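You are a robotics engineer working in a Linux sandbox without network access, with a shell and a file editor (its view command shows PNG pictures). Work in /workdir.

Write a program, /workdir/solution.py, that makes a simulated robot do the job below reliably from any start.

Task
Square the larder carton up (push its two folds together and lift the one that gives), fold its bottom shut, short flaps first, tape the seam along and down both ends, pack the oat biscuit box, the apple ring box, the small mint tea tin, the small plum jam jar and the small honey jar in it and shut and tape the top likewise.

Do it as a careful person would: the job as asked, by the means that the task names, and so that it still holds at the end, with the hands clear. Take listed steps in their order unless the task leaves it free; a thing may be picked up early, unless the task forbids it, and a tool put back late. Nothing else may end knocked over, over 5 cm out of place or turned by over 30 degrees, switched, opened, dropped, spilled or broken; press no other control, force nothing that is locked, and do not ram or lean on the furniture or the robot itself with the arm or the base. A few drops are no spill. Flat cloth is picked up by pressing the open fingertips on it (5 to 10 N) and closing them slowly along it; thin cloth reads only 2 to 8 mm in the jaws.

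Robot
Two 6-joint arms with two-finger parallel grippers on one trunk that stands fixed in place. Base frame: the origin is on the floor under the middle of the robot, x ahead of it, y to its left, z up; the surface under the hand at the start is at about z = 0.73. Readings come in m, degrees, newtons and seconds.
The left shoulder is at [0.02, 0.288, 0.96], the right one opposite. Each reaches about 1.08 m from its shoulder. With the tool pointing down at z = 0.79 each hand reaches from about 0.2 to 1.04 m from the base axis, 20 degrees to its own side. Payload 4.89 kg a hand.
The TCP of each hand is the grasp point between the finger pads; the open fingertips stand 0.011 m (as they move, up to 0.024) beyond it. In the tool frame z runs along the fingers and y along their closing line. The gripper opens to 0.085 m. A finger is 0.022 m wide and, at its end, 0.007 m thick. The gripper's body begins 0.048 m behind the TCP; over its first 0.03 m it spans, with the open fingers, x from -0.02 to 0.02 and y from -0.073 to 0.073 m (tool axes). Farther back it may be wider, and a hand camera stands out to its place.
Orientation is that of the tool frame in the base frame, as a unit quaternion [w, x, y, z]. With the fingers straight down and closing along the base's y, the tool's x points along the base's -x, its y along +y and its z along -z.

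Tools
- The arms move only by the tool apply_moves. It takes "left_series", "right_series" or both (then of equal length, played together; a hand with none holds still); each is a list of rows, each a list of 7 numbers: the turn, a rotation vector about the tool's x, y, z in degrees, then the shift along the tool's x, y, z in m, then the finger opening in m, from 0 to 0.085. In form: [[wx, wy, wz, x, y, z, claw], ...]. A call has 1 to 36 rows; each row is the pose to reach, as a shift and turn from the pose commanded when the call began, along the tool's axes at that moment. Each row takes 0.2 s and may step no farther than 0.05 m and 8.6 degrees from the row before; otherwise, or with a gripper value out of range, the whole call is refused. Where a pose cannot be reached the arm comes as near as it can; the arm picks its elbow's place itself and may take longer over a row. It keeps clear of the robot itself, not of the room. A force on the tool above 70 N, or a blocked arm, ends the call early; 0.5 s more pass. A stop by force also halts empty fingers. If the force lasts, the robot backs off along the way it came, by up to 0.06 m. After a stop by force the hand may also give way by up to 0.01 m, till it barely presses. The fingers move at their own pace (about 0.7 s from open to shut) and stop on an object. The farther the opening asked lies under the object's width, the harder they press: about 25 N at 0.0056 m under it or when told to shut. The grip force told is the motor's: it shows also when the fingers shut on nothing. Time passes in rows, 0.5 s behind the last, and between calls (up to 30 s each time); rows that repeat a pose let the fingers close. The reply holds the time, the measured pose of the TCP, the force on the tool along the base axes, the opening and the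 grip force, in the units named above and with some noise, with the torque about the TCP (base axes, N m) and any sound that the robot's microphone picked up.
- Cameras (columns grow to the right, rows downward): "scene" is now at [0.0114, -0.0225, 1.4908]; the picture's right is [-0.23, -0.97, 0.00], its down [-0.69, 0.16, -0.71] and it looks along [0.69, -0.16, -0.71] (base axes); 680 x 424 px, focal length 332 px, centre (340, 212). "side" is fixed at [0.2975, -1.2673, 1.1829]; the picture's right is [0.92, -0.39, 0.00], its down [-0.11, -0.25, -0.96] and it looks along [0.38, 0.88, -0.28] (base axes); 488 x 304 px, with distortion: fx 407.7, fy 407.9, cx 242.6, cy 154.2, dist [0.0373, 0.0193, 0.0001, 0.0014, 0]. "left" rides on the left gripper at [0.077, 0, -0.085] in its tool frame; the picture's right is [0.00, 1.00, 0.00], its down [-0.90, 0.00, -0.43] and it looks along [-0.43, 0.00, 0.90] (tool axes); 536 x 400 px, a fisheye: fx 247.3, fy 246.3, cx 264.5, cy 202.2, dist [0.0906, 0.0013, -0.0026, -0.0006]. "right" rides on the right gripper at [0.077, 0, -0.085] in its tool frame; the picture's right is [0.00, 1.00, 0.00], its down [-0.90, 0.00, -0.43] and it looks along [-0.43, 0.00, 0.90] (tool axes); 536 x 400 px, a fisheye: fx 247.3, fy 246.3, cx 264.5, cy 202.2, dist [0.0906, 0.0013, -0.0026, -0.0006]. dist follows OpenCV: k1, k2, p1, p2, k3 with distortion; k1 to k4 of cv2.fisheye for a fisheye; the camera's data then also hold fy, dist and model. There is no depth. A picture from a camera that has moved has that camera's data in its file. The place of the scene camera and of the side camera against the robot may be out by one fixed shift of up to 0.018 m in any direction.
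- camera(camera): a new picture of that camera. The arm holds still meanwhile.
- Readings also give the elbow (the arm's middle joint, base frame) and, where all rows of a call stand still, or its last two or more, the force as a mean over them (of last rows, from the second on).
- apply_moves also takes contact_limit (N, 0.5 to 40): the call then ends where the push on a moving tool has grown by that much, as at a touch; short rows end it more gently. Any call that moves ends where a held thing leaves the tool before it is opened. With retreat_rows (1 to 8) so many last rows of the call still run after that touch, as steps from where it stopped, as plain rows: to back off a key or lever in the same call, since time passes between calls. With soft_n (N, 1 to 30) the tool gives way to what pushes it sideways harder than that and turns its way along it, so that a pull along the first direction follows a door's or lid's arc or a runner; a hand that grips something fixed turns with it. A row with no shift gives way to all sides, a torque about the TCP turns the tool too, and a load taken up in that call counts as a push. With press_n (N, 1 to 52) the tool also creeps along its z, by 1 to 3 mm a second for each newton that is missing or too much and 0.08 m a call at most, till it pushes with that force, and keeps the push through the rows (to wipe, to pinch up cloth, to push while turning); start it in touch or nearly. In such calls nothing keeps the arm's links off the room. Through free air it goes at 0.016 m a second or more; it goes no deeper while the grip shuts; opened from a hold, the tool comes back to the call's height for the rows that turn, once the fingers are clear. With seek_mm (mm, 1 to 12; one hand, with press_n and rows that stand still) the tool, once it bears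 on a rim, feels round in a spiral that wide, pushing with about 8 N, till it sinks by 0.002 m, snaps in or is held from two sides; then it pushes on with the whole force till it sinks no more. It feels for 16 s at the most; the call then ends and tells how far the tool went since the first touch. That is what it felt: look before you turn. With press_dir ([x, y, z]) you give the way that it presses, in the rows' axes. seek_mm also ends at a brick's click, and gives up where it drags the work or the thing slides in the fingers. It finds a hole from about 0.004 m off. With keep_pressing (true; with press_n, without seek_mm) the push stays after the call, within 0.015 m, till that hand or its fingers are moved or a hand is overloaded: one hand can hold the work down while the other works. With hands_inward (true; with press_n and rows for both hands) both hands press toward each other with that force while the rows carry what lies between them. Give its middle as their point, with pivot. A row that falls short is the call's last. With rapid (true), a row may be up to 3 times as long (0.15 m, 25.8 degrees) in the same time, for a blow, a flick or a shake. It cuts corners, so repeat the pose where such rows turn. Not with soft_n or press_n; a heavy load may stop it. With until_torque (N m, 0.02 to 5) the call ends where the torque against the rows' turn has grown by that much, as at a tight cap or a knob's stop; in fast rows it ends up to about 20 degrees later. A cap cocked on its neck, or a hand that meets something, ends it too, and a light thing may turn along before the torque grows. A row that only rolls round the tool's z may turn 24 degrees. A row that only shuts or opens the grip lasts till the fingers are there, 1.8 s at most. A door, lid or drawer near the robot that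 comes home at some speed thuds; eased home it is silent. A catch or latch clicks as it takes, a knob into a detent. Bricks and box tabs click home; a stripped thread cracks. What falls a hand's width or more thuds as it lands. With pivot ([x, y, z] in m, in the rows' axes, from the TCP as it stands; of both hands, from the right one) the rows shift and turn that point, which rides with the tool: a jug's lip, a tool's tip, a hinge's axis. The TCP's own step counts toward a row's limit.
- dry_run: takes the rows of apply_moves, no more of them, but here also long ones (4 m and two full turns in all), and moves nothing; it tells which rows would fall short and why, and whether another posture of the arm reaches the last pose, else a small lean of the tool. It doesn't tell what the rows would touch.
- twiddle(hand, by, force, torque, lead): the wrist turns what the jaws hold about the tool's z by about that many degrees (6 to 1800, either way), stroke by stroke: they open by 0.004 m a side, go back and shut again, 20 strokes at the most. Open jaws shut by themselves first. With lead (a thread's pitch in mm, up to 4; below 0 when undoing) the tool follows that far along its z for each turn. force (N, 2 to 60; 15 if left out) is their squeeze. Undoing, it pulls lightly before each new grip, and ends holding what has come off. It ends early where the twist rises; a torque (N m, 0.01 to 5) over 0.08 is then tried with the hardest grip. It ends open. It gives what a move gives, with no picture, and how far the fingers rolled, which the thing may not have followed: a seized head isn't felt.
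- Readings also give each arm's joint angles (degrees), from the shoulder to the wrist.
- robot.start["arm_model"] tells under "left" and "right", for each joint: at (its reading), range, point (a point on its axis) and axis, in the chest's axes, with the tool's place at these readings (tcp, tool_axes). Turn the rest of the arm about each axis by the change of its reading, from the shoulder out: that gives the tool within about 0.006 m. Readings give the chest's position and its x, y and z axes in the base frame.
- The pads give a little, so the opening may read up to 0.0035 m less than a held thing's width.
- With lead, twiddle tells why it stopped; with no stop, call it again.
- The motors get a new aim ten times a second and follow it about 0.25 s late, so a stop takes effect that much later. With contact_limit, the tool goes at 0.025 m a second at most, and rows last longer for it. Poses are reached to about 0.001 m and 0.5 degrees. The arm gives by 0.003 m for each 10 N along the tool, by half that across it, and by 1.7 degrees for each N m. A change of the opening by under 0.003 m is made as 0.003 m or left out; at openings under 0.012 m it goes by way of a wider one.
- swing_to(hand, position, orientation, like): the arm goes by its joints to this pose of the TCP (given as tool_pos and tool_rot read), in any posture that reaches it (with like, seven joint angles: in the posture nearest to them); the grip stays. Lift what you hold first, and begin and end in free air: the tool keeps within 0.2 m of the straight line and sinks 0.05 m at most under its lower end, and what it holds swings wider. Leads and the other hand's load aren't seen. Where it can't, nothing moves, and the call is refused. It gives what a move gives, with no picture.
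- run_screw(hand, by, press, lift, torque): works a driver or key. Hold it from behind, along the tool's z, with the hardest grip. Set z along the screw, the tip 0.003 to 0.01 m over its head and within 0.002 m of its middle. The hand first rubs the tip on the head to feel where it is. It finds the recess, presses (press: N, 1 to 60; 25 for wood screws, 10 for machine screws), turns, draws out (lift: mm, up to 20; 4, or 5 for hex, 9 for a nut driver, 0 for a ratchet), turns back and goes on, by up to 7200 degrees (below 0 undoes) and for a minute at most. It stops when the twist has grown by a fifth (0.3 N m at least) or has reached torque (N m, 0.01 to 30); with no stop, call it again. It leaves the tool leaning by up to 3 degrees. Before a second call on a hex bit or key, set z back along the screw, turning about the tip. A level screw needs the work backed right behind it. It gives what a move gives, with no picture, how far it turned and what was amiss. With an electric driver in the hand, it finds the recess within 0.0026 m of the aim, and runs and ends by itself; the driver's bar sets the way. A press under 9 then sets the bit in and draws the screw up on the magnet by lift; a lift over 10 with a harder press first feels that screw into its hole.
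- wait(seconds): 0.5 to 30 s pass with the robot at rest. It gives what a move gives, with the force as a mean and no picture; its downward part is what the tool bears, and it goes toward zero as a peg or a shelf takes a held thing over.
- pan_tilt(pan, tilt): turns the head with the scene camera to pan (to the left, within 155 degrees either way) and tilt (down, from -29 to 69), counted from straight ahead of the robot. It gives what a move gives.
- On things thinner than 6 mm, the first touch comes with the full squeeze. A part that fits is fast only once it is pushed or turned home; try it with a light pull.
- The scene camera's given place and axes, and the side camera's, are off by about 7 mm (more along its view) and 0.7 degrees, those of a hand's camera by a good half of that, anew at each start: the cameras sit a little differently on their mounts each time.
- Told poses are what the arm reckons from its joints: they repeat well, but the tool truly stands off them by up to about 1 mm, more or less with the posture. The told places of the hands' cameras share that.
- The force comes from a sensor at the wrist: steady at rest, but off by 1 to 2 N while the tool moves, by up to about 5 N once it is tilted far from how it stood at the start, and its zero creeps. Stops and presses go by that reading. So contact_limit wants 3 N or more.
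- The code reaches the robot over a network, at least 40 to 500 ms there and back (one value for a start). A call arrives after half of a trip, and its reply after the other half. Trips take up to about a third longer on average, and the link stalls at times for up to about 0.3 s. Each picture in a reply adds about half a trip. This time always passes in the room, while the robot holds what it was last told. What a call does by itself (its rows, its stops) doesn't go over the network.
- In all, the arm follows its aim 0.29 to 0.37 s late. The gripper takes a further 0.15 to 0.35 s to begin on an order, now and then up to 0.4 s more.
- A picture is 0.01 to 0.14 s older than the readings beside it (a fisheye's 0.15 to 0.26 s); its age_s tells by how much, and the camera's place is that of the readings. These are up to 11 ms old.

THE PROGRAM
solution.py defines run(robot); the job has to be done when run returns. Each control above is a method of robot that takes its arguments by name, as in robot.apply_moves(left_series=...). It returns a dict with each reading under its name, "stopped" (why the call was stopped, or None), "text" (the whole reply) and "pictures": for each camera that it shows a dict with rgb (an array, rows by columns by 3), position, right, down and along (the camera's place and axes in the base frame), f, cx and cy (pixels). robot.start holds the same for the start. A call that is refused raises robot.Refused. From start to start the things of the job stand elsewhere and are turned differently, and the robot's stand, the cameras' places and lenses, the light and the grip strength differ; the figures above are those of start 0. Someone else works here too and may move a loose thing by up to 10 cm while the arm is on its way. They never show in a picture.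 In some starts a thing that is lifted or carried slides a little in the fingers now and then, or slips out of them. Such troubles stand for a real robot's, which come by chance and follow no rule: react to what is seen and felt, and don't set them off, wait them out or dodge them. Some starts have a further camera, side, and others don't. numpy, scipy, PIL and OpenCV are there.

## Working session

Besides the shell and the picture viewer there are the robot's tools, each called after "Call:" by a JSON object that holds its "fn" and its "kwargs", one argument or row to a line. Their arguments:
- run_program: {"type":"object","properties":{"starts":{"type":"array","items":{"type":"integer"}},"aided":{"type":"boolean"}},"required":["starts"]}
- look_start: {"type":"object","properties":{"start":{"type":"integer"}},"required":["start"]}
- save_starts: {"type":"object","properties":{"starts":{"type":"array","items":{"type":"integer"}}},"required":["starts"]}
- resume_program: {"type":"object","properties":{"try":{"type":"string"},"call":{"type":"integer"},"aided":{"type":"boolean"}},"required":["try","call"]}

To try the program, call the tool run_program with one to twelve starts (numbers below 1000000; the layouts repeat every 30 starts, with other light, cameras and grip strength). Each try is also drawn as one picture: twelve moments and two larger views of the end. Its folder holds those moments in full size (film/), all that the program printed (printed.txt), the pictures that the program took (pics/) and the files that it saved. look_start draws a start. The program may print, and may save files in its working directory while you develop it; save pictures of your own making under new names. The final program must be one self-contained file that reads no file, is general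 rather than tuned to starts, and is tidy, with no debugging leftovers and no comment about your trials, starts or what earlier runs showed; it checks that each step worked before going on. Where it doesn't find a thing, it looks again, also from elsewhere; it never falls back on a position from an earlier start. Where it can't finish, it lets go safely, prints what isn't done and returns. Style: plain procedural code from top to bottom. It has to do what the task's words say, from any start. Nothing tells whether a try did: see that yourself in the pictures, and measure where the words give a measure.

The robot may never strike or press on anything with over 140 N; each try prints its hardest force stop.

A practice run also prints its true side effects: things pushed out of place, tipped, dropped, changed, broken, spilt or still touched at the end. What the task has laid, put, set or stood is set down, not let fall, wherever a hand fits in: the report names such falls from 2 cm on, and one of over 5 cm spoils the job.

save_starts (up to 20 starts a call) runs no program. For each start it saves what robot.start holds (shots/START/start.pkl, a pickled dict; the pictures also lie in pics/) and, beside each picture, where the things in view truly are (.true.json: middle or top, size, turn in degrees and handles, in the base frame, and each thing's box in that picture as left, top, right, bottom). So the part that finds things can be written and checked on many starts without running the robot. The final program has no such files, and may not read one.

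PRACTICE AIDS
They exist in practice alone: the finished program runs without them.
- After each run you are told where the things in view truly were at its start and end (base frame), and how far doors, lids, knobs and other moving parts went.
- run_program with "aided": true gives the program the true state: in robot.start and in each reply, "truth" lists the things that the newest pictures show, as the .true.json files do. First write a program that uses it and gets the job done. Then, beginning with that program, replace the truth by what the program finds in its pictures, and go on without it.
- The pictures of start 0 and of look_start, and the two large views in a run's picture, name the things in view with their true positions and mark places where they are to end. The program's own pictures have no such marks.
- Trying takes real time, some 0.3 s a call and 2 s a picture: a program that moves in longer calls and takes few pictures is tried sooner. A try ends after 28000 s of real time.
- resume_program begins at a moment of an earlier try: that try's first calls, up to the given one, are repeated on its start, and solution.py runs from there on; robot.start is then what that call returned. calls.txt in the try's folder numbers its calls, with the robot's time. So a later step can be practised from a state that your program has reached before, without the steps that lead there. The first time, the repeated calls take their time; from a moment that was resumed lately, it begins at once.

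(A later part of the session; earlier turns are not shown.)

```bash
cd /workdir && cat src/b_sight.py src/c_find.py
```

```text
# ---------------------------------------------------------------- sight

def within(values, low, high, soft):
    return np.clip(np.minimum(values - low, high - values) / soft + 0.5, 0, 1).astype(np.float32)


def develop(picture):
    """A picture's camera data and colour layers. Colours count relative to the green table."""
    rgb = np.log(cv2.GaussianBlur(picture['rgb'].astype(np.float32), (0, 0), 0.7) + 4)
    red, blue, light = rgb[..., 0] - rgb[..., 1], rgb[..., 2] - rgb[..., 1], rgb[..., 1]
    green = (red < 0.02) & (red > -0.3) & (blue < -0.12) & (blue > -0.45) & (light > 3.6)
    usual = [np.median(layer[green]) for layer in (red, blue, light)] if green.sum() > 1500 else (-0.12, -0.26, 5.0)
    red, blue, light = red - usual[0], blue - usual[1], light - usual[2]
    lit = within(light, -1.7, 9, 0.4)
    return {
        'eye': A(picture['position'], float),
        'axes': np.column_stack([picture['right'], picture['down'], picture['along']]),
        'focal': (picture['f'], picture.get('fy', picture['f'])),
        'centre': (picture['cx'], picture['cy']),
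        'fisheye': picture['dist'] if picture.get('model') == 'fisheye' else None,
        'table': within(red, -0.2, 0.13, 0.06) * within(blue, -0.2, 0.13, 0.06) * lit,
        'card': within(red, 0.16, 0.65, 0.2) * within(blue, -0.7, 0.07, 0.14) * lit,
        'blue': within(blue - red, 0.6, 9, 0.4) * lit,
        'orange': within(blue, -9, -0.36, 0.2) * within(red, 0.25, 0.9, 0.1) * lit,
        'tape': within(blue, -9, -0.22, 0.1) * within(red, 0.4, 1.2, 0.1),
        'red': within(red + blue, 0.6, 9, 0.2) * within(light + red, 0.1, 9, 0.2),
        'white': within(blue, 0.08, 0.5, 0.06) * within(light, 0.15, 9, 0.1),
        'bright': (3 * light + 1.5 * red).astype(np.float32),
    }


def remounted(view, error):
    """The view with its camera shifted and turned on its mount."""
    return dict(view, eye=view['eye'] + view['axes'] @ error[:3],
                axes=view['axes'] @ Rotation.from_rotvec(error[3:], degrees=True).as_matrix())


def snap(camera):
    view = remounted(develop(STATE['robot'].camera(camera=camera)['pictures'][camera]), STATE['mount'][camera])
    return dict(view, eye=view['eye'] + STATE['scene shift']) if camera == 'scene' else view


def look(hand, target, height, swivel=35):
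    """Bring a hand's camera over a point, as nearly as the arm reaches, and take a picture."""
    out = level(target - BASE[hand])

    def aim(pull):
        eye = target + UP * height - out * pull
        axes = frame(target - eye, rot(UP, -swivel * np.sign(BASE[hand][1])) @ out) @ rot(Y, 10)
        return eye - axes @ CAMERA_IN_TOOL, axes, OPEN
    travel(hand, first_in_reach(hand, map(aim, np.arange(0, 0.5, 0.02)), lambda a: [a]), hold=2)
    return snap(hand)


def pixels(view, points):
    seen = (points - view['eye']).astype(np.float32) @ view['axes'].astype(np.float32)
    if view['fisheye'] is None:
        scale = 1 / np.maximum(seen[..., 2], 1e-3)
    else:
        off = np.hypot(seen[..., 0], seen[..., 1]) + 1e-9
        angle = np.arctan2(off, seen[..., 2])
        scale = angle * np.polyval([*view['fisheye'][::-1], 1], angle * angle) / off
    return [(view['centre'][i] + view['focal'][i] * scale * seen[..., i]).astype(np.float32) for i in (0, 1)]


def sample(view, layer, points):
    """A layer's values where these points appear; nan outside the picture."""
    columns, rows = pixels(view, points.reshape(-1, points.shape[-2], 3))
    return cv2.remap(view[layer], columns, rows, cv2.INTER_LINEAR, borderValue=np.nan).reshape(points.shape[:-1])


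def outline(view, parts, gap, count):
    """About count points so many pixels inside and outside the outline that these convex parts show together."""
    ahead = unit(parts[0].mean(0) - view['eye'])
    across = frame(ahead, view['axes'][:, 0])[:, :2]
    hulls = []
    for rays in (part - view['eye'] for part in parts):
        hulls.append(rays[cv2.convexHull((rays @ across / (rays @ ahead)[:, None]).astype(np.float32), returnPoints=False).ravel()])
    first, second = np.vstack(hulls), np.vstack([np.roll(hull, -1, 0) for hull in hulls])
    outward = np.cross(second, first)
    spans = np.linalg.norm(outward, axis=1) + 1e-12
    outward /= spans[:, None]
    run = np.append(0, np.cumsum(spans / np.sum(first * second, axis=1)))
    at = (np.arange(count * len(parts)) + 0.5) / (count * len(parts)) * run[-1]
    edge = np.searchsorted(run, at) - 1
    points = first[edge] + (second - first)[edge] * ((at - run[edge]) / np.diff(run)[edge])[:, None]
    step = outward[edge] * gap / view['focal'][0] * np.linalg.norm(points, axis=1)[:, None]
    starts = np.cumsum([0] + [len(hull) for hull in hulls[:-1]])
    shown = (np.maximum.reduceat((points + step) @ outward.T, starts, axis=1) > 0).all(1)
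    return view['eye'] + (points - step)[shown], view['eye'] + (points + step)[shown]


def agreement(view, body, pose, gap=3, count=160, shifts=0):
    """How well a body, {layer: convex parts}, matches the picture at this pose: up to 1."""
    scores = []
    for layer, parts in body.items():
        inside, outside = (sample(view, layer, rim + shifts) for rim in outline(view, [placed(part, pose) for part in parts], gap, count))
        scores.append(np.nan_to_num(np.clip(inside - outside, -0.3, 1)).mean(-1))
    return np.mean(scores, axis=0)


def polish(score, start, steps):
    size = len(steps)
    options = {'initial_simplex': np.vstack([np.zeros(size), np.eye(size)]), 'xatol': 0.04, 'adaptive': True}
    best = minimize(lambda v: -score(start + v * A(steps)), np.zeros(size), method='Nelder-Mead', options=options)
    return start + best.x * A(steps)


def search(view, body, guess, span, turn, step):
    """The best pose of a body within span and turn of a guess, and its agreement."""
    pose = A(guess, float)
    corners = corners_of(body)
    size = np.hypot(corners[:, 0], corners[:, 1]).max()
    pixel = np.linalg.norm(placed(corners, pose).mean(0) - view['eye']) / view['focal'][0]
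    for _ in range(2):
        line = np.arange(-span, span + step / 2, step)
        shifts = box(line, line, [0])
        yaws = pose[2] + np.linspace(-turn, turn, 2 * int(np.radians(turn) * size / step / 1.5 + 0.5) + 1)
        scores = A([agreement(view, body, [*pose[:2], yaw], max(1.5, step / pixel), 40, shifts[:, None]) for yaw in yaws])
        i, j = np.unravel_index(scores.argmax(), scores.shape)
        pose = np.append(pose[:2] + shifts[j, :2], yaws[i])
        span, turn, step = 2 * step, min(turn, np.degrees(3 * step / size)), step / 2
    pose = polish(lambda p: agreement(view, body, p, 1.5), pose, [0.002, 0.002, np.degrees(0.002 / size)])
    return pose, agreement(view, body, pose)


# ---------------------------------------------------------------- the things' shapes

def box(xs, ys, zs):
    return np.stack(np.meshgrid(xs, ys, zs, indexing='ij'), -1).reshape(-1, 3).astype(float)


def slab(half_x, half_y, *heights):
    return box([-half_x, half_x], [-half_y, half_y], heights)


def disc(x, y, radius, *heights):
    return A([[x + radius * cos(angle), y + radius * sin(angle), z] for angle in range(0, 360, 15) for z in heights])


def corners_of(body):
    return np.vstack([part for parts in body.values() for part in parts])


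def lying_carton(angle, shut=False):
    """The carton on a long wall, its short walls raised by this angle; origin under that wall."""
    near, far = LONG_CREASE + FLAP, LONG_CREASE + (CARD if shut else FLAP)
    half = HALF_X + CARD * sin(angle)
    lower = box([-half, half], [-near, far], [0, CARD])
    return {'card': [np.vstack([lower, lower + [2 * HALF_Y * cos(angle), 0, 2 * HALF_Y * sin(angle) + CARD]])]}


def standing_carton(end, skew=0, far=0, near=0, left=0, right=0):
    """The carton with that end up, skewed and with its short and long flaps folded by these angles."""
    middle = MIDDLE[end] - TABLE
    parts = [slab(HALF_X, HALF_Y, 0, 2 * CARD)] if end == 'top' else []
    for side, short, long in ((1, far, left), (-1, near, right)):
        parts += [part * [side, side, 1] for part in (
            box([HALF_X, HALF_X + CARD], [-HALF_Y, HALF_Y], [0, middle + SHORT_CREASE]),
            box([-HALF_X, HALF_X], [HALF_Y, HALF_Y + CARD], [0, middle + LONG_CREASE]),
            box([0, CARD], [CARD - HALF_Y, HALF_Y - CARD], [0, FLAP]) @ rot(Y, short) + [HALF_X, 0, middle + SHORT_CREASE],
            box([-HALF_X, HALF_X], [0, CARD], [0, FLAP]) @ rot(X, -long) + [0, HALF_Y, middle + LONG_CREASE])]
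    return {'card': [part @ [[1, 0, 0], [sin(skew), cos(skew), 0], [0, 0, 1]] for part in parts]}


FLAT_CARTON = {'card': [np.vstack([box([-0.11], [-0.1255, 0.1255], [0, CARD]), box([-0.111], [-0.1215, 0.1215], [0.007]),
                                   box([0.04, 0.259], [-0.1255, 0.1255], [0.0125]), box([0.259], [-0.1215, 0.1215], [0.005])])]}
GUN = {'blue': [disc(0.036, 0.008, 0.037, 0.055), box([-0.153, -0.032], [-0.028, -0.006], [0.009, 0.049])],
       'orange': [disc(0.036, 0.008, 0.054, 0.005, 0.053)]}
TAPE_WEB = [np.vstack([disc(*ROLLER[:2], ROLLER_RADIUS, -0.024, 0.024), box([0.084], [0.033], [-0.024, 0.024])])]


def top_of(name, stand):
    """What shows of one of the goods from above, where it stands this high over the table."""
    length, width, height = GOODS[name][:3]
    top = stand + height
    if name == 'apple ring box':
        return {'red': [slab(length / 2, width / 2, top)], 'bright': [slab(length / 2 - 0.005, width / 2 - 0.0057, top)]}
    if GOODS[name][3]:
        return {'red' if name == 'plum jam jar' else 'bright': [disc(0, 0, 0.0235, top)]}
    return {'bright': [slab(length / 2, width / 2, top)]}


def find_goods(view, names, near, span):
    """{name: (pose, height of what it stands on, agreement)}. Each is blotted out once found."""
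    view = dict(view, red=view['red'].copy(), bright=view['bright'].copy())
    found = {}
    for name in sorted(names, key=['apple ring box', 'plum jam jar', 'oat biscuit box', 'mint tea tin', 'honey jar'].index):
        length, width, _, is_round = GOODS[name][:4]
        turn = 0 if is_round else 45 if length == width else 90
        pose, _ = search(view, top_of(name, 0.01), [*near[:2], 0], span, turn, 0.004)
        ring = placed(disc(0, 0, length / 2 + 0.012, 0), pose)
        stand = 0 if np.nanmean(sample(view, 'table', ring)) > 0.55 else 0.01
        pose, score = search(view, top_of(name, stand), pose, 0.008, min(turn, 4), 0.002)
        if score > 0.55:
            found[name] = pose, stand, score
            rim = np.column_stack(pixels(view, outline(view, [placed(corners_of(top_of(name, stand)), pose)], 2, 40)[1]))
            for layer in ('red', 'bright'):
                cv2.fillConvexPoly(view[layer], cv2.convexHull(rim.astype(np.int32)), float('nan'))
    return found


# ---------------------------------------------------------------- finding things

def scene_views():
    """Pictures from the head with the arms out of the way: as it stands, then turned aside."""
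    park('left', 'right')
    yield snap('scene')
    for pan in (-35, 10, -15):
        STATE['robot'].pan_tilt(pan=pan, tilt=45)
        yield snap('scene')


def find_on_table(name, body, yaw, turn):
    for view in scene_views():
        poses = [search(view, body, [0.8, y, yaw], 0.3, turn, 0.012) for y in (-0.6, -0.1)]
        pose, score = max(poses, key=lambda found: found[1])
        if score > 0.55:
            return pose
    raise Failed(f'the {name} is not to be seen')


def find_carton(shape, *angles):
    """Look for the carton near where it last was. Gives its pose, the angles of its shape and the view."""
    corners = corners_of(shape(*angles))
    top = corners[:, 2].max()
    for swivel in (35, -80, 150):
        middle = placed((corners.min(0) + corners.max(0)) * [0.5, 0.5, 0], STATE['carton'], TABLE + top)
        view = look('right', middle, 0.34 - 0.45 * top, swivel)
        fit = np.append(search(view, shape(*angles), STATE['carton'], 0.12, 24, 0.008)[0], angles)
        for gap in (6, 2):
            fit = polish(lambda v: agreement(view, shape(*v[3:]), v, gap, 80) - 1e-5 * np.sum((v[3:] - angles) ** 2),
                         fit, gap * A([8e-4, 8e-4, 0.3] + [1] * len(angles)))
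        score = agreement(view, shape(*fit[3:]), fit)
        note('carton', fit, score, view=view, body=shape(*fit[3:]))
        if score > 0.5:
            moved = np.linalg.norm(fit[:2] - STATE['carton'][:2])
            STATE['carton'] = fit[:3]
            if moved < 0.05:
                return fit[:3], fit[3:], view
    raise Failed('the carton is not as expected')


def calibrate():
    """Find how the right camera sits on its mount from three views of the flat carton."""
    for _ in range(3):
        guess = find_on_table('flat carton', FLAT_CARTON, -90, 90)
        STATE['mount']['right'] = np.zeros(6)
        views = [look('right', placed([0.074, 0, 0], guess), height, swivel) for swivel, height in ((175, 0.38), (-80, 0.36), (35, 0.31))]
        singly = [search(view, FLAT_CARTON, guess, 0.04, 6, 0.008) for view in views]
        fit = np.append(np.mean([pose for pose, _ in singly], 0), np.zeros(6))

        def together(v, gap):
            return [agreement(remounted(view, v[3:]), FLAT_CARTON, v[:3], gap) for view in views]
        for gap in (8, 4, 2):
            fit = polish(lambda v: sum(together(v, gap)), fit, gap * A([7e-4, 7e-4, 0.2] + [7e-4] * 3 + [0.13] * 3))
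        note('calibration', fit[:3], fit[3:6] * 1000, fit[6:], together(fit, 3), [s for _, s in singly])
        if all(score > max(0.35, 0.85 * alone) for score, (_, alone) in zip(together(fit, 3), singly)) and np.abs(fit[3:6]).max() < 0.02:
            STATE['carton'], STATE['mount']['right'] = fit[:3], fit[3:]
            STATE['scene shift'] = STATE['scene shift'] + np.append(fit[:2] - guess[:2], 0)
            return
    raise Failed('the views of the flat carton do not agree')


def table_map(view):
    """Points on the table's plane, and which of them are table top, bare table, leaflet and red goods."""
    grid = box(np.arange(0.3, 1.3, 0.01), np.arange(-0.9, 0.7, 0.01), [TABLE]).reshape(100, 160, 3)
    bare, white = (sample(view, layer, grid) > 0.5 for layer in ('table', 'white'))
    _, labels, sizes, _ = cv2.connectedComponentsWithStats(cv2.erode(bare.astype(np.uint8), np.ones((2, 2))))
    large = (labels > 0) & (sizes[labels, 4] > 0.06 * sizes[1:, 4].max())
    top = cv2.fillConvexPoly(np.zeros(bare.shape, np.uint8), cv2.convexHull(cv2.findNonZero(large.astype(np.uint8))), 1) > 0
    leaflet = cv2.morphologyEx((white & top).astype(np.uint8), cv2.MORPH_CLOSE, np.ones((9, 9)))
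    leaflet = cv2.morphologyEx(leaflet, cv2.MORPH_OPEN, np.ones((9, 9))) > 0
    red = (sample(view, 'red', grid + UP * 0.06) > 0.5) & top
    return {'grid': grid, 'top': top, 'bare': bare & top, 'leaflet': leaflet, 'red': red}


def distance_to(mask, points):
    """How far these points are from the marked part of the table's map."""
    distances = cv2.distanceTransform((~mask).astype(np.uint8), cv2.DIST_L2, 5) * 0.01
    cells = np.clip(np.round((points[..., :2] - [0.3, -0.9]) / 0.01), 0, A(mask.shape) - 1).astype(int)
    return distances[cells[..., 0], cells[..., 1]]


def choose_work_place(table, flat):
    """A place for the standing carton: on the table, clear of other things, near both arms."""
    local = (table['grid'] - [*flat[:2], 0]) @ rot(UP, flat[2])
    carton = (np.abs(local[..., 0] - 0.074) < 0.21) & (np.abs(local[..., 1]) < 0.15) & table['top']
    spots = table['grid'][table['bare'] | carton]
    foot = spots[:, None] + placed(box([-0.115, 0, 0.115], [-0.08, 0, 0.08], [0]), [0, 0, WORK_YAW], 0)
    tall = spots[:, None] + placed([[0.26, 0.03, 0], [0.115, 0.14, 0], [-0.115, 0.14, 0]], [0, 0, WORK_YAW], 0)
    short_of = [3 * (0.02 - distance_to(~table['top'], foot) + distance_to(table['top'], foot)), 3 * (0.02 - distance_to(table['leaflet'], tall)),
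                0.07 - distance_to(table['top'] & ~table['bare'] & ~carton, foot)]
    cost = np.linalg.norm(spots[:, :2] - [0.7, -0.1], axis=1) + 4 * sum(np.maximum(0, lack).max(1) for lack in short_of)
    return np.append(spots[cost.argmin(), :2], WORK_YAW)
```

```bash
cd /workdir && cat src/d_carton.py
```

```text
# ---------------------------------------------------------------- squaring, standing, turning over

def square_up(push):
    """Stop the left fold, push the right one with this force, lift it, and bend the walls past upright."""
    pose = find_carton(lambda: FLAT_CARTON)[0]
    ex, ey = axes_of(pose)
    folds = {'left': placed([-0.111, -0.025, 0], pose), 'right': placed([0.259, -0.025, 0], pose)}
    inward = {'left': ex, 'right': -ex}
    leans = {}

    def finger(hand, point, tilt):
        side = np.dot(inward[hand], ex)
        axes = rot(ex, leans[hand]) @ rot(ey, -side * tilt) @ frame(-UP, -ey)
        return tip_at(point, axes, 0, (0.011 * min(1, leans[hand] / 5), -0.007 * side))

    def trial(hand, lean):
        leans[hand] = lean
        if hand == 'left':
            return [finger(hand, folds[hand] + 0.02 * ex + 0.02 * UP, 10)]
        return [finger(hand, folds[hand] + 0.015 * ex + 0.02 * UP, 20), finger(hand, folds[hand] - 0.03 * ex + 0.14 * UP, -3)]

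    for hand, tilt, gap in (('right', 20, 0.004), ('left', 10, 0.0005)):
        first_in_reach(hand, range(0, 40, 3), lambda lean: trial(hand, lean))
        travel(hand, finger(hand, folds[hand] - 0.013 * inward[hand] + 0.1 * UP, tilt), 0.95)
        nudge(hand, -0.09 * UP)
        if not nudge(hand, -0.02 * UP, step=0.002, touch=4):
            raise Failed('the table is not felt beside the carton')
        nudge(hand, gap * UP)
    nudge('left', 0.013 * ex, step=0.004)
    unloaded = force('right')
    if not nudge('right', -0.035 * ex, step=0.002, touch=6):
        raise Failed('the folds are not felt')
    stop = folds['left'] + STATE['left'][0] - finger('left', folds['left'], 10)[0]
    fold = folds['right'] + STATE['right'][0] - finger('right', folds['right'], 20)[0]

    def along(angle):
        return cos(angle) * ex + sin(angle) * UP

    def both(angle, squeeze):
        tilt = np.interp(angle, [35, 85], [10, 42])
        slide = np.interp(angle, [15, 72], [0, 0.07]) * ex
        share = np.interp(angle, [20, 60], [0.5, 0])
        hinge = fold - 2 * HALF_Y * along(2) + slide
        return {'left': finger('left', stop + slide + share * squeeze * ex + 0.014 * (sin(tilt) - sin(10)) * UP, tilt),
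                'right': finger('right', hinge + (2 * HALF_Y - (1 - share) * squeeze) * along(angle), np.interp(angle, [20, 75], [20, -8]))}

    angle, squeeze = 2, 0.024
    play([both(angle, squeeze)], step=0.003, hold=2)
    for goal, wanted in ((2, push), (14, push), (26, 14), (48, 12), (70, 14), (92, 16), (104, 12), (118, 6)):
        felt = np.dot(force('right') - unloaded, along(angle))
        note('square', angle, squeeze, felt, force('left'))
        if angle >= 26 and felt < 2:
            raise Failed('the fold did not come up')
        eased = squeeze + (wanted - felt) * np.interp(goal, [20, 70], [0.00085, 0.0005])
        way = [both(*pair) for pair in zip(np.linspace(angle, goal, 8)[1:], np.linspace(squeeze, eased, 8)[1:])]
        play(way if goal <= 92 else [{'right': row['right']} for row in way], step=0.006, hold=2)
        angle, squeeze = goal, eased
        if goal == 92:
            nudge('left', 0.05 * UP - 0.04 * ex)
            park('left')
    nudge('right', 0.045 * along(220), step=0.002, touch=8)
    move('right', *[both(angle, 0)['right'] for angle in np.linspace(132, 66, 12)], step=0.008)
    nudge('right', 0.03 * ex + 0.05 * UP)
    STATE['carton'] = np.append(pose[:2] + 0.055 * ex[:2], pose[2])


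def stand_up(end):
    """Pinch the upper flap that points at the robot, let the carton hang from it, and set it down."""
    pose, (angle,), _ = find_carton(partial(lying_carton, shut=end == 'top'), 88)
    ey = axes_of(pose)[1]
    middle = A([HALF_Y * cos(angle), 0, HALF_Y + CARD])
    corners = corners_of(lying_carton(angle, end == 'top')) - middle
    pinch = A([HALF_Y * cos(angle), 0.03 - LONG_CREASE - FLAP, HALF_Y + CARD / 2])
    start = placed(middle + pinch, pose)

    def hanging(share, yaw, over, gap):
        turn = rot(UP, yaw) @ rot(X, -90 * share)
        height = TABLE + gap - ((corners - pinch) @ turn.T)[:, 2].min()
        return A([*over[:2], height]), turn @ rot(X, -dip * (1 - share)) @ frame(Y, X), 0.0

    def approach(dip):
        ready = start, rot(UP, pose[2]) @ rot(X, -dip) @ frame(Y, X), 0.05
        return shifted(ready, 0.03 * UP - 0.075 * ey), shifted(ready, -0.06 * ey), ready

    dip = first_in_reach('right', range(10, 34, 2), approach)
    travel('right', approach(dip)[0])
    move('right', *approach(dip), step=0.015, hold=1)
    width = set_jaws('right', 0)
    note('pinch', width, force('right'))
    STATE['laden'] = ['right']
    way = [hanging(share, pose[2], start, 0.04) for share in np.linspace(0, 1, 16)]
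    offset = rot(X, -90) @ pinch
    centre = start - rot(UP, pose[2]) @ offset
    final = WORK_YAW - 180
    way += [hanging(1, yaw, centre + rot(UP, yaw) @ offset, 0.04) for yaw in np.linspace(pose[2], final, 20)]
    goal = placed(offset, [*STATE['work'][:2], final])
    move('right', *way, hanging(1, final, goal, 0.04), hanging(1, final, goal, 0.01), step=0.02, hold=1)
    note('hanging', force('right'))
    if not nudge('right', -0.02 * UP, step=0.002, touch=4):
        raise Failed('the carton was not felt to stand')
    STATE['laden'] = []
    set_jaws('right', 0.03)
    nudge('right', 0.07 * UP)
    STATE['carton'] = STATE['work']


def tip_over():
    """Clamp the end walls between both hands and lay the carton down, its open end toward the right arm."""
    shut = standing_carton('bottom', 0, 90, 90, 90, 90)
    pose = find_carton(lambda: shut)[0]
    ex, ey = axes_of(pose)
    pivot = A([0, -0.02, MIDDLE['bottom'] - TABLE])
    corners = corners_of(shut) - pivot

    def clamp(share, gap, lift, lean):
        height = lift - (corners @ rot(X, -90 * share).T)[:, 2].min()
        centre = placed([0, np.interp(share, [0, 1], [pivot[1], 0.036]), height], pose)
        turning = rot(ex, 55 - 90 * share) @ frame(cos(40) * ex - sin(40) * UP, -UP)
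        still = rot(ex, lean) @ frame(-sin(28) * ex - cos(28) * UP, ex)
        return {'left': tip_at(centre - (HALF_X + CARD + gap) * ex, turning, 0.05, (-0.011, 0)),
                'right': tip_at(centre + (HALF_X + CARD + gap) * ex, still, 0, (-0.011, 0))}

    lean = first_in_reach('right', range(0, 70, 5), lambda a: [clamp(share, 0.03, 0.02, a)['right'] for share in (0, 0.4, 1)])
    for hand in ('right', 'left'):
        travel(hand, clamp(0, 0.03, 0.02, lean)[hand])
    play([clamp(0, 0.01, 0, lean)], step=0.01, hold=2)
    unloaded = {hand: force(hand) for hand in BASE}
    gap = -0.004
    for _ in range(3):
        play([clamp(0, gap, 0, lean)], step=0.002, hold=2)
        squeeze = np.dot(force('right') - unloaded['right'] - force('left') + unloaded['left'], ex) / 2
        note('clamp', gap, squeeze)
        if squeeze > 6:
            break
        gap -= 0.002
    else:
        raise Failed('the end walls are not felt')
    play([clamp(share, gap, 0.012, lean) for share in np.linspace(0, 1, 24)], step=0.008, hold=1)
    note('turned', force('left'), force('right'))
    play([clamp(1, gap, 0, lean), clamp(1, 0.004, 0, lean)], step=0.002)
    play([clamp(1, 0.03, 0.02, lean)], step=0.01)
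    park('left')
    STATE['carton'] = np.append(pose[:2] + 0.036 * ey[:2], pose[2])


# ---------------------------------------------------------------- folding the flaps

def expect_push(hand, unloaded, low, high, what):
    push = (force(hand) - unloaded)[2]
    note(what, push, force(hand))
    if not low < push < high:
        raise Failed(f'{what}: the push is {push:.0f} N')
    return push


def fold_short_flaps(pose, end):
    """Push both in together and well past flat, so that they stay more than half shut."""
    ex, ey = axes_of(pose)

    def on_face(hand, angle, gap, lean):
        side, tilt = (1, 0) if hand == 'right' else (-1, 40)
        axes = rot(ex, lean) @ rot(ey, side * tilt) @ frame(-UP, side * ex)
        along, normal = cos(angle) * UP - side * sin(angle) * ex, sin(angle) * UP + side * cos(angle) * ex
        crease = placed([side * HALF_X, 0.09 * sin(lean), SHORT_CREASE], pose, MIDDLE[end])
        return tip_at(crease + 0.052 * along + (CARD + gap + np.abs(normal @ axes[:, :2]) @ [0.011, 0.007]) * normal, axes)

    lean = first_in_reach('right', range(0, 36, 3), lambda a: [shifted(on_face('right', 0, 0.025, a), 0.04 * UP)])
    for hand in ('right', 'left'):
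        travel(hand, on_face(hand, 0, 0.025, lean), MIDDLE[end] + 0.17)
    play([{hand: on_face(hand, angle, -0.002, lean) for hand in BASE} for angle in np.linspace(0, 121 if end == 'bottom' else 114, 24)], step=0.006, hold=12)
    note('short flaps', force('left'), force('right'))
    play([{hand: on_face(hand, angle, 0, lean) for hand in BASE} for angle in np.linspace(110, 50, 7)], step=0.012)
    play([{hand: shifted(STATE[hand], 0.08 * UP) for hand in BASE}], step=0.02)
    park('left')


def fold_long_flaps(pose, end):
    """The right hand keeps both short flaps down until the left has a long flap over them."""
    ex, ey = axes_of(pose)
    keeper = tip_at(placed([0, -0.03, LONG_CREASE - 0.008], pose, MIDDLE[end]), frame(-UP, -ey), OPEN)
    travel('right', shifted(keeper, 0.1 * UP), MIDDLE[end] + 0.2, hold=2)
    unloaded = force('right')
    move('right', keeper, step=0.012, hold=2)
    expect_push('right', unloaded, 2, 25, 'short flaps held')
    for side in (1, -1):
        def on_edge(angle, lean, up=0.0):
            push = min(16, 5.3 / max(sin(angle), 0.01))
            inward = np.interp(angle, [50, 90], [FLAP, FLAP - 0.006]) * sin(angle) - CARD / 2 * cos(angle)
            height = FLAP * cos(angle) + CARD * sin(angle) - 0.00036 * push
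            point = placed([-0.085, side * (HALF_Y - inward), LONG_CREASE + height + up], pose, MIDDLE[end])
            axes = frame(sin(lean) * ex - cos(lean) * UP, -ey)
            return tip_at(point, axes, 0, (0, -0.007 * np.sign(axes[2, 1])))

        lean = first_in_reach('left', range(35, 60, 4), lambda a: [on_edge(0, a, 0.02), on_edge(90, a)])
        if side == 1:
            travel('left', shifted(on_edge(0, lean, 0.03), -0.04 * ex))
        move('left', on_edge(0, lean, 0.02), step=0.02, hold=1)
        unloaded = force('left')
        move('left', on_edge(0, lean, 0.008), on_edge(0, lean), step=0.003, hold=2)
        expect_push('left', unloaded, 3, 30, 'edge of a long flap')
        move('left', *[on_edge(angle, lean) for angle in np.linspace(0, 52, 18)], step=0.004, hold=2)
        expect_push('left', unloaded, 2, 25, 'long flap half shut')
        if side == 1:
            move('right', shifted(keeper, 0.11 * UP - 0.005 * ey), shifted(keeper, 0.14 * UP + 0.05 * ex - 0.1 * ey), step=0.02)
        move('left', *[on_edge(angle, lean) for angle in np.linspace(52, 91, 12)], step=0.005, hold=8)
        expect_push('left', unloaded, 2, 30, 'long flap shut')
        move('left', *[on_edge(angle, lean) for angle in np.linspace(90, 45, 6)], on_edge(45, lean, 0.05), step=0.012)
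    park('left')


def fold_flaps(end):
    fold_short_flaps(find_carton(partial(standing_carton, end), 0)[0], end)
    fold_long_flaps(find_carton(partial(standing_carton, end), 0, 66, 66)[0], end)
```

```bash
cd /workdir && cat src/e_tape.py src/f_pack.py src/g_run.py
```

```text
# ---------------------------------------------------------------- taping

def tool_in_gun(slant):
    return frame([sin(slant), 0, -cos(slant)], X)


def find_gun():
    guess = STATE['gun']
    for swivel in (20, -80, 150, 35):
        view = look('right', placed([0, 0, 0.05], guess), 0.27, swivel)
        pose, score = search(view, GUN, guess, 0.12, 40, 0.006)
        note('gun', pose, score, view=view, body=GUN)
        if score > 0.6 and np.linalg.norm(pose[:2] - guess[:2]) < 0.05:
            STATE['gun'] = pose
            return pose
        guess = pose if score > 0.6 else guess
    raise Failed('the tape gun is not to be seen')


def gun_lift(pose, slant, grip):
    """Aims that tip the gun up on its nose, drawing it nearer as far as the reach needs, and lift it."""
    start = placed(grip, pose, TABLE + GUN_MIDDLE)
    home = level(BASE['right'] - start)

    def way(pull):
        aims = []
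        for angle in np.linspace(0, 65, 25):
            gun = rot(UP, pose[2]) @ rot(Y, angle)
            height = TABLE - (gun @ (GUN_NOSE - grip))[2]
            aims.append((A([*start[:2], height]) + home * pull * angle / 65, gun @ tool_in_gun(slant), 0.0))
        hanging = rot(UP, pose[2]) @ rot(Y, 90) @ tool_in_gun(slant)
        spot = BASE['right'] - 0.52 * home
        return aims + [shifted(aims[-1], 0.03 * UP + 0.01 * home), (A([*spot[:2], TABLE + 0.31]), hanging, 0.0)]
    return way(first_in_reach('right', np.arange(0, 0.25, 0.02), way))


def swivel_to(axes):
    """Turn the right hand about the upright to about these axes, the way round that its wrist allows."""
    position, now, opening = STATE['right']
    ahead = np.degrees(np.arctan2(axes[1, 1], axes[0, 1]) - np.arctan2(now[1, 1], now[0, 1])) % 360

    def way(angle):
        return [(position, rot(UP, part) @ now, opening) for part in np.linspace(0, angle, 30)]
    move('right', *way(first_in_reach('right', sorted((ahead, ahead - 360), key=abs), way)))


def take_gun():
    pose = find_gun()
    for twist in (0, 4, -4, 8, -8):
        try:
            way = gun_lift(pose + [0, 0, twist], GUN_SLANT, GUN_GRIP)
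            break
        except Failed:
            continue
    else:
        raise Failed('the tape gun is out of reach')
    grasp = placed(GUN_GRIP, pose, TABLE + GUN_MIDDLE), way[0][1], 0.05
    travel('right', shifted(grasp, -0.07 * grasp[1][:, 2] + 0.02 * UP), 0.95)
    move('right', shifted(grasp, -0.04 * grasp[1][:, 2]), grasp, step=0.01, hold=2)
    width = set_jaws('right', 0)
    note('gun grip', width, force('right'))
    if not 0.015 < width < 0.027:
        raise Failed('the gun\'s handle is not in the jaws')
    STATE['gun'] = pose + [0, 0, twist]
    STATE['laden'], STATE['gun bias'] = ['right'], 0
    STATE['gun bias'] = np.append(*gun_in_hand()) - np.append(GUN_SLANT, GUN_GRIP)
    move('right', *way, step=0.02, hold=2)


def gun_in_hand():
    """The slant of the tool against the gun and the gripped point, from the picture of the roll."""
    view = snap('right')
    position, axes, _ = read_aim('right')

    def roll(v):
        gun = axes @ tool_in_gun(v[0]).T
        return {layer: [position + (parts[0] - GUN_MIDDLE * UP - v[1:]) @ gun.T - TABLE * UP] for layer, parts in GUN.items()}
    fit = np.append(GUN_SLANT, GUN_GRIP)
    for gap in (16, 6, 2):
        fit = polish(lambda v: agreement(view, roll(v), np.zeros(3), gap), fit, gap * A([0.2, 4e-4, 2e-4, 4e-4]))
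    score = agreement(view, roll(fit), np.zeros(3))
    fit -= STATE['gun bias']
    note('in hand', fit[0], fit[1:] * 1000, score, view=view, pose=np.zeros(3), body=roll(fit + STATE['gun bias']))
    if score < 0.4:
        raise Failed('the tape gun is not in the hand')
    return fit[0], fit[1:]


def return_gun():
    way = gun_lift(STATE['gun'], *gun_in_hand())[::-1]
    move('right', (way[0][0], *STATE['right'][1:]), step=0.03)
    swivel_to(way[0][1])
    move('right', *way, step=0.02, hold=1)
    note('gun down', force('right'))
    STATE['laden'] = []
    set_jaws('right', 0.05)
    nudge('right', -0.06 * STATE['right'][1][:, 2] + 0.02 * UP, step=0.02)


def hold_flaps(pose, end):
    """Press both long flaps shut with the left hand's fingers, which follow the flaps inward."""
    ex = axes_of(pose)[0]

    def holder(lean, angle, up=0.0):
        point = placed([-0.07, 0, LONG_CREASE + 0.051 * cos(angle) + CARD * sin(angle) + up], pose, MIDDLE[end])
        opening = 2 * (HALF_Y - 0.051 * sin(angle) + CARD * cos(angle))
        return tip_at(point, frame(sin(lean) * ex - cos(lean) * UP, -UP), opening, (0.011, 0))

    lean = first_in_reach('left', range(40, 60, 3), lambda a: [holder(a, 45, 0.045), holder(a, 90)])
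    travel('left', holder(lean, 45, 0.045), hold=1)
    unloaded = force('left')
    move('left', *[holder(lean, angle, -0.004 * (angle - 45) / 45) for angle in range(45, 91, 3)], step=0.01)
    move('left', holder(lean, 90, -0.012), step=0.003, hold=2)
    expect_push('left', unloaded, 10, 35, 'long flaps held')


def hold_beside_seam(pose, end):
    """Move the left hand off the seam, onto the carton's far edge, leaning out of the gun's way."""
    def holder(bearing, up):
        point = placed([-0.055, 0.062, LONG_CREASE + CARD + up], pose, MIDDLE[end])
        toward = rot(UP, pose[2] - bearing) @ X
        axes = frame(sin(48) * toward - cos(48) * UP, np.cross(UP, toward))
        return tip_at(point, axes, 0, (0, -0.007 * np.sign(axes[2, 1])))

    bearing = first_in_reach('left', range(50, 15, -4), lambda a: [holder(a, 0.02), holder(a, 0)])
    nudge('left', 0.02 * UP, step=0.005)
    move('left', holder(bearing, 0.02), step=0.02, hold=2)
    unloaded = force('left')
    move('left', holder(bearing, -0.009), step=0.004, hold=2)
    expect_push('left', unloaded, 12, 40, 'carton held')


def seam_offset(pose, end, tape_web):
    """How far the seam lies to the side of the gun's tape, as the left hand's camera sees them."""
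    view = snap('left')
    shifts = np.arange(-0.024, 0.024, 0.0005)
    across = shifts[:, None, None] * axes_of(pose)[1]
    line = placed(box(np.arange(-0.1, 0.03, 0.003), [0], [LONG_CREASE + CARD]), pose, MIDDLE[end])
    right, seam, left = (sample(view, 'bright', line + across + aside * axes_of(pose)[1]) for aside in (-0.004, 0, 0.004))
    dark = np.nan_to_num(np.clip(np.minimum(left, right) - seam, 0, 1)).mean(1)
    tape = agreement(view, tape_web, np.zeros(3), 2, shifts=across)
    note('seam', shifts[dark.argmax()], dark.max(), 'tape', shifts[tape.argmax()], tape.max(), view=view, body=tape_web, pose=np.zeros(3))
    return shifts[dark.argmax()] - shifts[tape.argmax()] if dark.max() > 0.25 and tape.max() > 0.25 else 0


def tape_seam(pose, end):
    """Roll one strip up the far end wall, along the seam and down the near end wall, and cut it."""
    ex, ey = axes_of(pose)
    edge = HALF_X + CARD
    slant, grip, error = GUN_SLANT, GUN_GRIP, np.zeros(3)

    def roller(x, z, facing, lean, push, gap=0.0):
        """The aim that presses the roller on a point of the seam's path. It allows for the give of arm and grip."""
        normal, back = cos(facing) * ex + sin(facing) * UP, sin(facing) * ex - cos(facing) * UP
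        nose = sin(lean) * ex - cos(lean) * UP
        gun = np.column_stack([nose, np.cross(-ey, nose), -ey])
        lever = gun @ (ROLLER - grip)
        load = push * (normal + 0.25 * back)
        swing = unit(np.cross(ey, lever))
        give = 0.0004 * (load - 4.5 * UP) + 0.0018 * np.dot(load - 1.9 * UP, swing) * swing
        centre = placed([x, 0, LONG_CREASE + CARD + z], pose, MIDDLE[end]) + (ROLLER_RADIUS + gap) * normal
        return centre + error - give - lever, gun @ tool_in_gun(slant), 0.0

    def roll(*stations):
        STATE['heard'] = ''
        if move('right', *[roller(*station) for station in stations], step=0.004, turn=4, hold=2, touch=15):
            raise Failed('the tape gun is caught on the carton')
        felt = force('right') - unloaded
        note('roll', stations[-1], felt @ np.column_stack([ex, ey, UP]), STATE['reply']['right_width'], error @ np.column_stack([ex, ey, UP]) * 1000)
        return felt

    swivel_to(roller(0, 0, 90, 0, 0)[1])
    slant, grip = gun_in_hand()
    move('right', roller(edge, 0, 90, 0, 0, 0.06), roller(edge, 0, 90, 0, 0, 0.015), step=0.03, hold=2)
    position, axes, _ = read_aim('right')
    web = [position + (part - grip) @ (axes @ tool_in_gun(slant).T).T - TABLE * UP for part in TAPE_WEB]
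    error = error + seam_offset(pose, end, {'tape': web}) * ey
    lean = first_in_reach('right', (-20, -10, 0), lambda a: [roller(edge, z, 0, a, 0, 0.02) for z in (0.02, -TAB)])
    move('right', roller(edge, 0.02, 0, lean, 0, 0.015), step=0.02)
    for aside in (0, 0.007, -0.014):
        error = error + aside * ey
        move('right', roller(edge, -TAB, 0, lean, 0, 0.012), step=0.015, hold=2)
        unloaded = force('right')
        error = error + 0.0016 * (np.dot(roll((edge, -TAB, 0, lean, 4)), ex) - 4) * ex
        roll((edge, -TAB, 0, lean, 6.5), (edge, 0.035 - TAB, 0, lean, 6.5))
        if 'rip' in STATE['heard']:
            break
        nudge('right', 0.02 * ex, step=0.01)
    else:
        raise Failed('the tape does not take')
    felt = roll(*[(edge, 0, facing, lean + (10 - lean) * facing / 90, 6) for facing in range(0, 91, 15)], (0.085, 0, 90, 28, 8))
    error = error + 0.0007 * (felt[2] - 8) * UP
    roll((0.07, 0, 90, 30, 9), (0.02, 0, 90, 30, 9))
    hold_beside_seam(pose, end)
    roll((-0.09, 0, 90, 55, 8), (-edge - 0.015, 0, 90, 62, 5))
    felt = roll((-edge, -0.014, 180, 62, 0, 0.008), (-edge, -0.019, 180, 62, 5), (-edge, -0.024, 180, 62, 6))
    error = error - 0.001 * (np.dot(felt, -ex) - 6) * ex
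    roll((-edge, -TAB, 180, 62, 6.5))
    for lean in (50, 42, 34):
        roll((-edge, -TAB, 180, lean, 5))
        if 'snap' in STATE['heard']:
            break
    move('right', roller(-edge, -TAB, 180, lean, 0, 0.03), step=0.008)
    move('right', roller(-edge, 0.07, 180, 15, 0, 0.035), shifted(roller(-edge, 0.07, 180, 15, 0, 0.035), -0.15 * ey), step=0.02)
    nudge('left', 0.03 * UP, step=0.01)


def tape(end):
    pose = find_carton(partial(standing_carton, end, 0, 82, 82), 46, 46)[0]
    park('right')
    hold_flaps(pose, end)
    pose = find_carton(lambda: standing_carton(end, 0, 90, 90, 90, 90))[0]
    take_gun()
    checkpoint('gun in hand', pose=pose)
    tape_seam(pose, end)
    park('left')
    return_gun()


# ---------------------------------------------------------------- packing

def blocks_around(goods, name):
    """The carton and the other goods as (middle, yaw, half sizes)."""
    carton = STATE['carton']
    blocks = [(placed([0, 0, 0.09], carton), carton[2], A([HALF_X + 0.012, HALF_Y + 0.012, 0.09]))]
    for other, (pose, stand, _) in goods.items():
        if other != name:
            half = A(GOODS[other][:3]) / 2 * ([0.9, 0.9, 1] if GOODS[other][3] else 1)
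            blocks.append((placed([0, 0, stand + half[2]], pose), pose[2], half))
    return blocks


def room(aim, blocks):
    """The least gap between the hand's outermost points and these blocks."""
    half = aim[2] / 2
    points = np.vstack([box([-0.011, 0.011], [-half - 0.011, half + 0.011], [0.015]), box([-0.012, 0.012], [-half - 0.031, half + 0.031], [-0.028]),
                        box([-0.018, 0.018], [-0.07, 0.07], [-0.08]), box([-0.058, 0.06, 0.1], [-0.018, 0.018], [-0.088, -0.115])])
    points = aim[0] + points @ aim[1].T
    return min(np.linalg.norm(np.maximum(np.abs((points - middle) @ rot(UP, yaw)) - sizes, 0), axis=1).min() for middle, yaw, sizes in blocks)


def grasp_of(name, pose, stand, yaw, lean):
    width, height = GOODS[name][1:3]
    axes = frame(-UP, rot(UP, yaw) @ X) @ rot(Y, -lean)
    position, _, _ = tip_at(placed([0, 0, stand + height - 0.018], pose), axes, width)
    return position, axes, width + 0.02


def choose_grasp(hand, name, pose, stand, leans, blocks):
    """The (yaw, lean) with room for the hand and the least lean, or None."""
    length, width, _, is_round = GOODS[name][:4]
    options = []
    for yaw in pose[2] + np.arange(0, 360, 15 if is_round else 90 if length == width else 180):
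        for lean in leans:
            aim = grasp_of(name, pose, stand, yaw, lean)
            if reaches(hand, aim, shifted(aim, 0.08 * UP)) and room(aim, blocks) > 0.004:
                options.append((min(room(aim, blocks), 0.015) - 3e-4 * abs(lean) - 1e-5 * abs(joints_for(hand, *aim[:2])[5]), yaw, lean))
    return max(options)[1:] if options else None


def packing_leans(name):
    """Leans about the jaws' closing line that keep the hand's body inside the end flaps."""
    return (12, 18, 24) if GOODS[name][4] else (-8, -13, -18)


def look_at_goods(names):
    """Poses of the goods still to pack; the first one named must be among them."""
    for swivel in (35, -80, 150):
        view = look('right', placed([0, 0, 0.06], STATE['goods']), 0.26, swivel)
        goods = find_goods(view, names, STATE['goods'], 0.22)
        note('goods', {n: (np.round(g[0], 4).tolist(), g[1], round(float(g[2]), 2)) for n, g in goods.items()})
        if names[0] in goods:
            return goods
    raise Failed(f'the {names[0]} is not to be seen')


def pick(hand, name, goods, leans):
    """Grip one of the goods after a last close look. Gives its foot's place in the tool's axes and the lean."""
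    blocks = blocks_around(goods, name)
    pose, stand, _ = goods[name]
    choice = choose_grasp(hand, name, pose, stand, leans, blocks)
    yaw, lean = choice
    travel(hand, (*shifted(grasp_of(name, pose, stand, yaw, lean), 0.08 * UP)[:2], OPEN), hold=2)
    view = snap(hand)
    seen, score = search(view, top_of(name, stand), pose, 0.012, 0 if GOODS[name][3] else 5, 0.002)
    note('close look', name, seen, seen - pose, score, view=view, body=top_of(name, stand))
    if score < 0.5:
        raise Failed(f'the {name} is no longer where it was')
    if hand == 'right':
        yaw, pose = yaw + (0 if GOODS[name][3] else seen[2] - pose[2]), seen
    grasp = grasp_of(name, pose, stand, yaw, lean)
    move(hand, shifted(grasp, 0.035 * UP), step=0.02)
    if move(hand, grasp, step=0.005, touch=8):
        raise Failed(f'the fingers met something on the way to the {name}')
    width = set_jaws(hand, GOODS[name][1] - 0.008)
    note('grip', width, STATE['reply'][hand + '_grip_force'])
    if abs(width - GOODS[name][1]) > 0.0065:
        raise Failed(f'the {name} is not in the jaws')
    STATE['laden'] = [hand]
    nudge(hand, 0.08 * UP, step=0.015)
    return grasp[1].T @ (placed([0, 0, stand], pose) - grasp[0]), lean


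def let_go(hand, name):
    STATE['laden'] = []
    set_jaws(hand, GOODS[name][1] + 0.006)


def put_in_carton(name, foot, lean):
    """Lower it with the hand tipped toward the middle, so that the knuckles clear the long flaps."""
    pose = STATE['carton']
    ex, ey = axes_of(pose)
    width, height, _, x, side = GOODS[name][1:]
    axes = rot(ex, 13 * side) @ frame(-UP, ex if x <= 0 else -ex) @ rot(Y, -lean)
    y = side * (0.022 + (height - 0.018) * sin(13))
    aim = placed([x, y, width / 2 * sin(13)], pose, FLOOR) - axes @ foot, axes, STATE['right'][2]
    travel('right', shifted(aim, 0.19 * UP), hold=1)
    if move('right', shifted(aim, 0.012 * UP), step=0.006, touch=6):
        raise Failed(f'the {name} met something on the way into the carton')
    nudge('right', side * 0.003 * ey)
    touched = nudge('right', -0.022 * UP, step=0.002, touch=4)
    note('set', name, touched, STATE['right'][0] - aim[0], force('right'))
    if not touched:
        raise Failed(f'the floor was not felt under the {name}')
    let_go('right', name)
    nudge('right', 0.025 * UP, step=0.005)
    move('right', shifted(STATE['right'], 0.02 * UP - side * 0.003 * ey), shifted(STATE['right'], 0.15 * UP - side * 0.003 * ey), step=0.02)


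def bring_nearer(name, goods):
    """Set one of the goods down on bare table where the right hand can take it for packing."""
    table = table_map(next(scene_views()))
    blocks = blocks_around(goods, name)
    pose, stand, _ = goods[name]
    spots = table['grid'][::2, ::2].reshape(-1, 3)
    spots = spots[(distance_to(~table['bare'], spots) > 0.055) & (np.linalg.norm(spots - BASE['right'], axis=1) < 0.95)]
    spots = spots[np.argsort(np.linalg.norm(spots[:, :2] - pose[:2], axis=1))]
    leans = (0, 8, -8, 16, -16, 24, -24, 32, -32)
    for hand in ('left', 'right'):
        choice = choose_grasp(hand, name, pose, stand, leans, blocks)
        for spot, turn in ((spot, turn) for spot in spots[:150] for turn in (0, 45, -45, 90, -90)) if choice else ():
            there = np.append(spot[:2], pose[2] + turn)
            aim = grasp_of(name, there, 0, choice[0] + turn, choice[1])
            if reaches(hand, aim, shifted(aim, 0.1 * UP)) and room(aim, blocks) > 0.015 and all(
                    choose_grasp('right', name, there + [0.01, 0.01, error], 0, packing_leans(name), blocks) for error in (-5, 5)):
                pick(hand, name, goods, leans)
                travel(hand, (aim[0] + 0.02 * UP, aim[1], STATE[hand][2]), 1.0)
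                if not nudge(hand, -0.035 * UP, step=0.002, touch=4):
                    raise Failed(f'the table was not felt under the {name}')
                let_go(hand, name)
                nudge(hand, 0.08 * UP, step=0.015)
                park('left')
                return there
    raise Failed(f'the {name} is out of reach')


def pack(names):
    name = names[0]
    find_carton(partial(standing_carton, 'top'))
    goods = look_at_goods(names)
    if not choose_grasp('right', name, *goods[name][:2], packing_leans(name), blocks_around(goods, name)):
        spot = bring_nearer(name, goods)
        goods.update(find_goods(look('right', placed([0, 0, 0.06], spot), 0.24), [name], spot, 0.03))
    put_in_carton(name, *pick('right', name, goods, packing_leans(name)))


# ---------------------------------------------------------------- the job

def survey():
    calibrate()
    STATE['gun'] = find_on_table('tape gun', GUN, 0, 180)
    table = table_map(snap('scene'))
    STATE['work'] = choose_work_place(table, STATE['carton'])
    red = table['grid'][table['red']]
    STATE['goods'] = red[np.linalg.norm(red - np.median(red, 0), axis=1) < 0.25].mean(0) * [1, 1, 0]
    note('survey', STATE['gun'], STATE['work'], STATE['goods'])


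STEPS = [
    ('survey', survey),
    ('square', lambda: square_up(43)),
    ('stand', lambda: stand_up('bottom')),
    ('fold bottom', lambda: fold_flaps('bottom')),
    ('tape bottom', lambda: tape('bottom')),
    ('tip over', tip_over),
    ('stand upright', lambda: stand_up('top')),
    *[('pack ' + name, lambda i=i: pack(list(GOODS)[i:])) for i, name in enumerate(GOODS)],
    ('fold top', lambda: fold_flaps('top')),
    ('tape top', lambda: tape('top')),
    ('park', lambda: park('left', 'right')),
]


def begin(robot):
    STATE.update({'robot': robot, 'reply': robot.start, 'laden': [], 'heard': '', 'scene shift': np.zeros(3),
                  'mount': {camera: np.zeros(6) for camera in ('scene', 'left', 'right')}})
    for hand in BASE:
        STATE[hand] = (None, None, OPEN)
        STATE[hand] = read_aim(hand)


def note(*args, **kw):
    pass


def checkpoint(*args, **kw):
    pass
```

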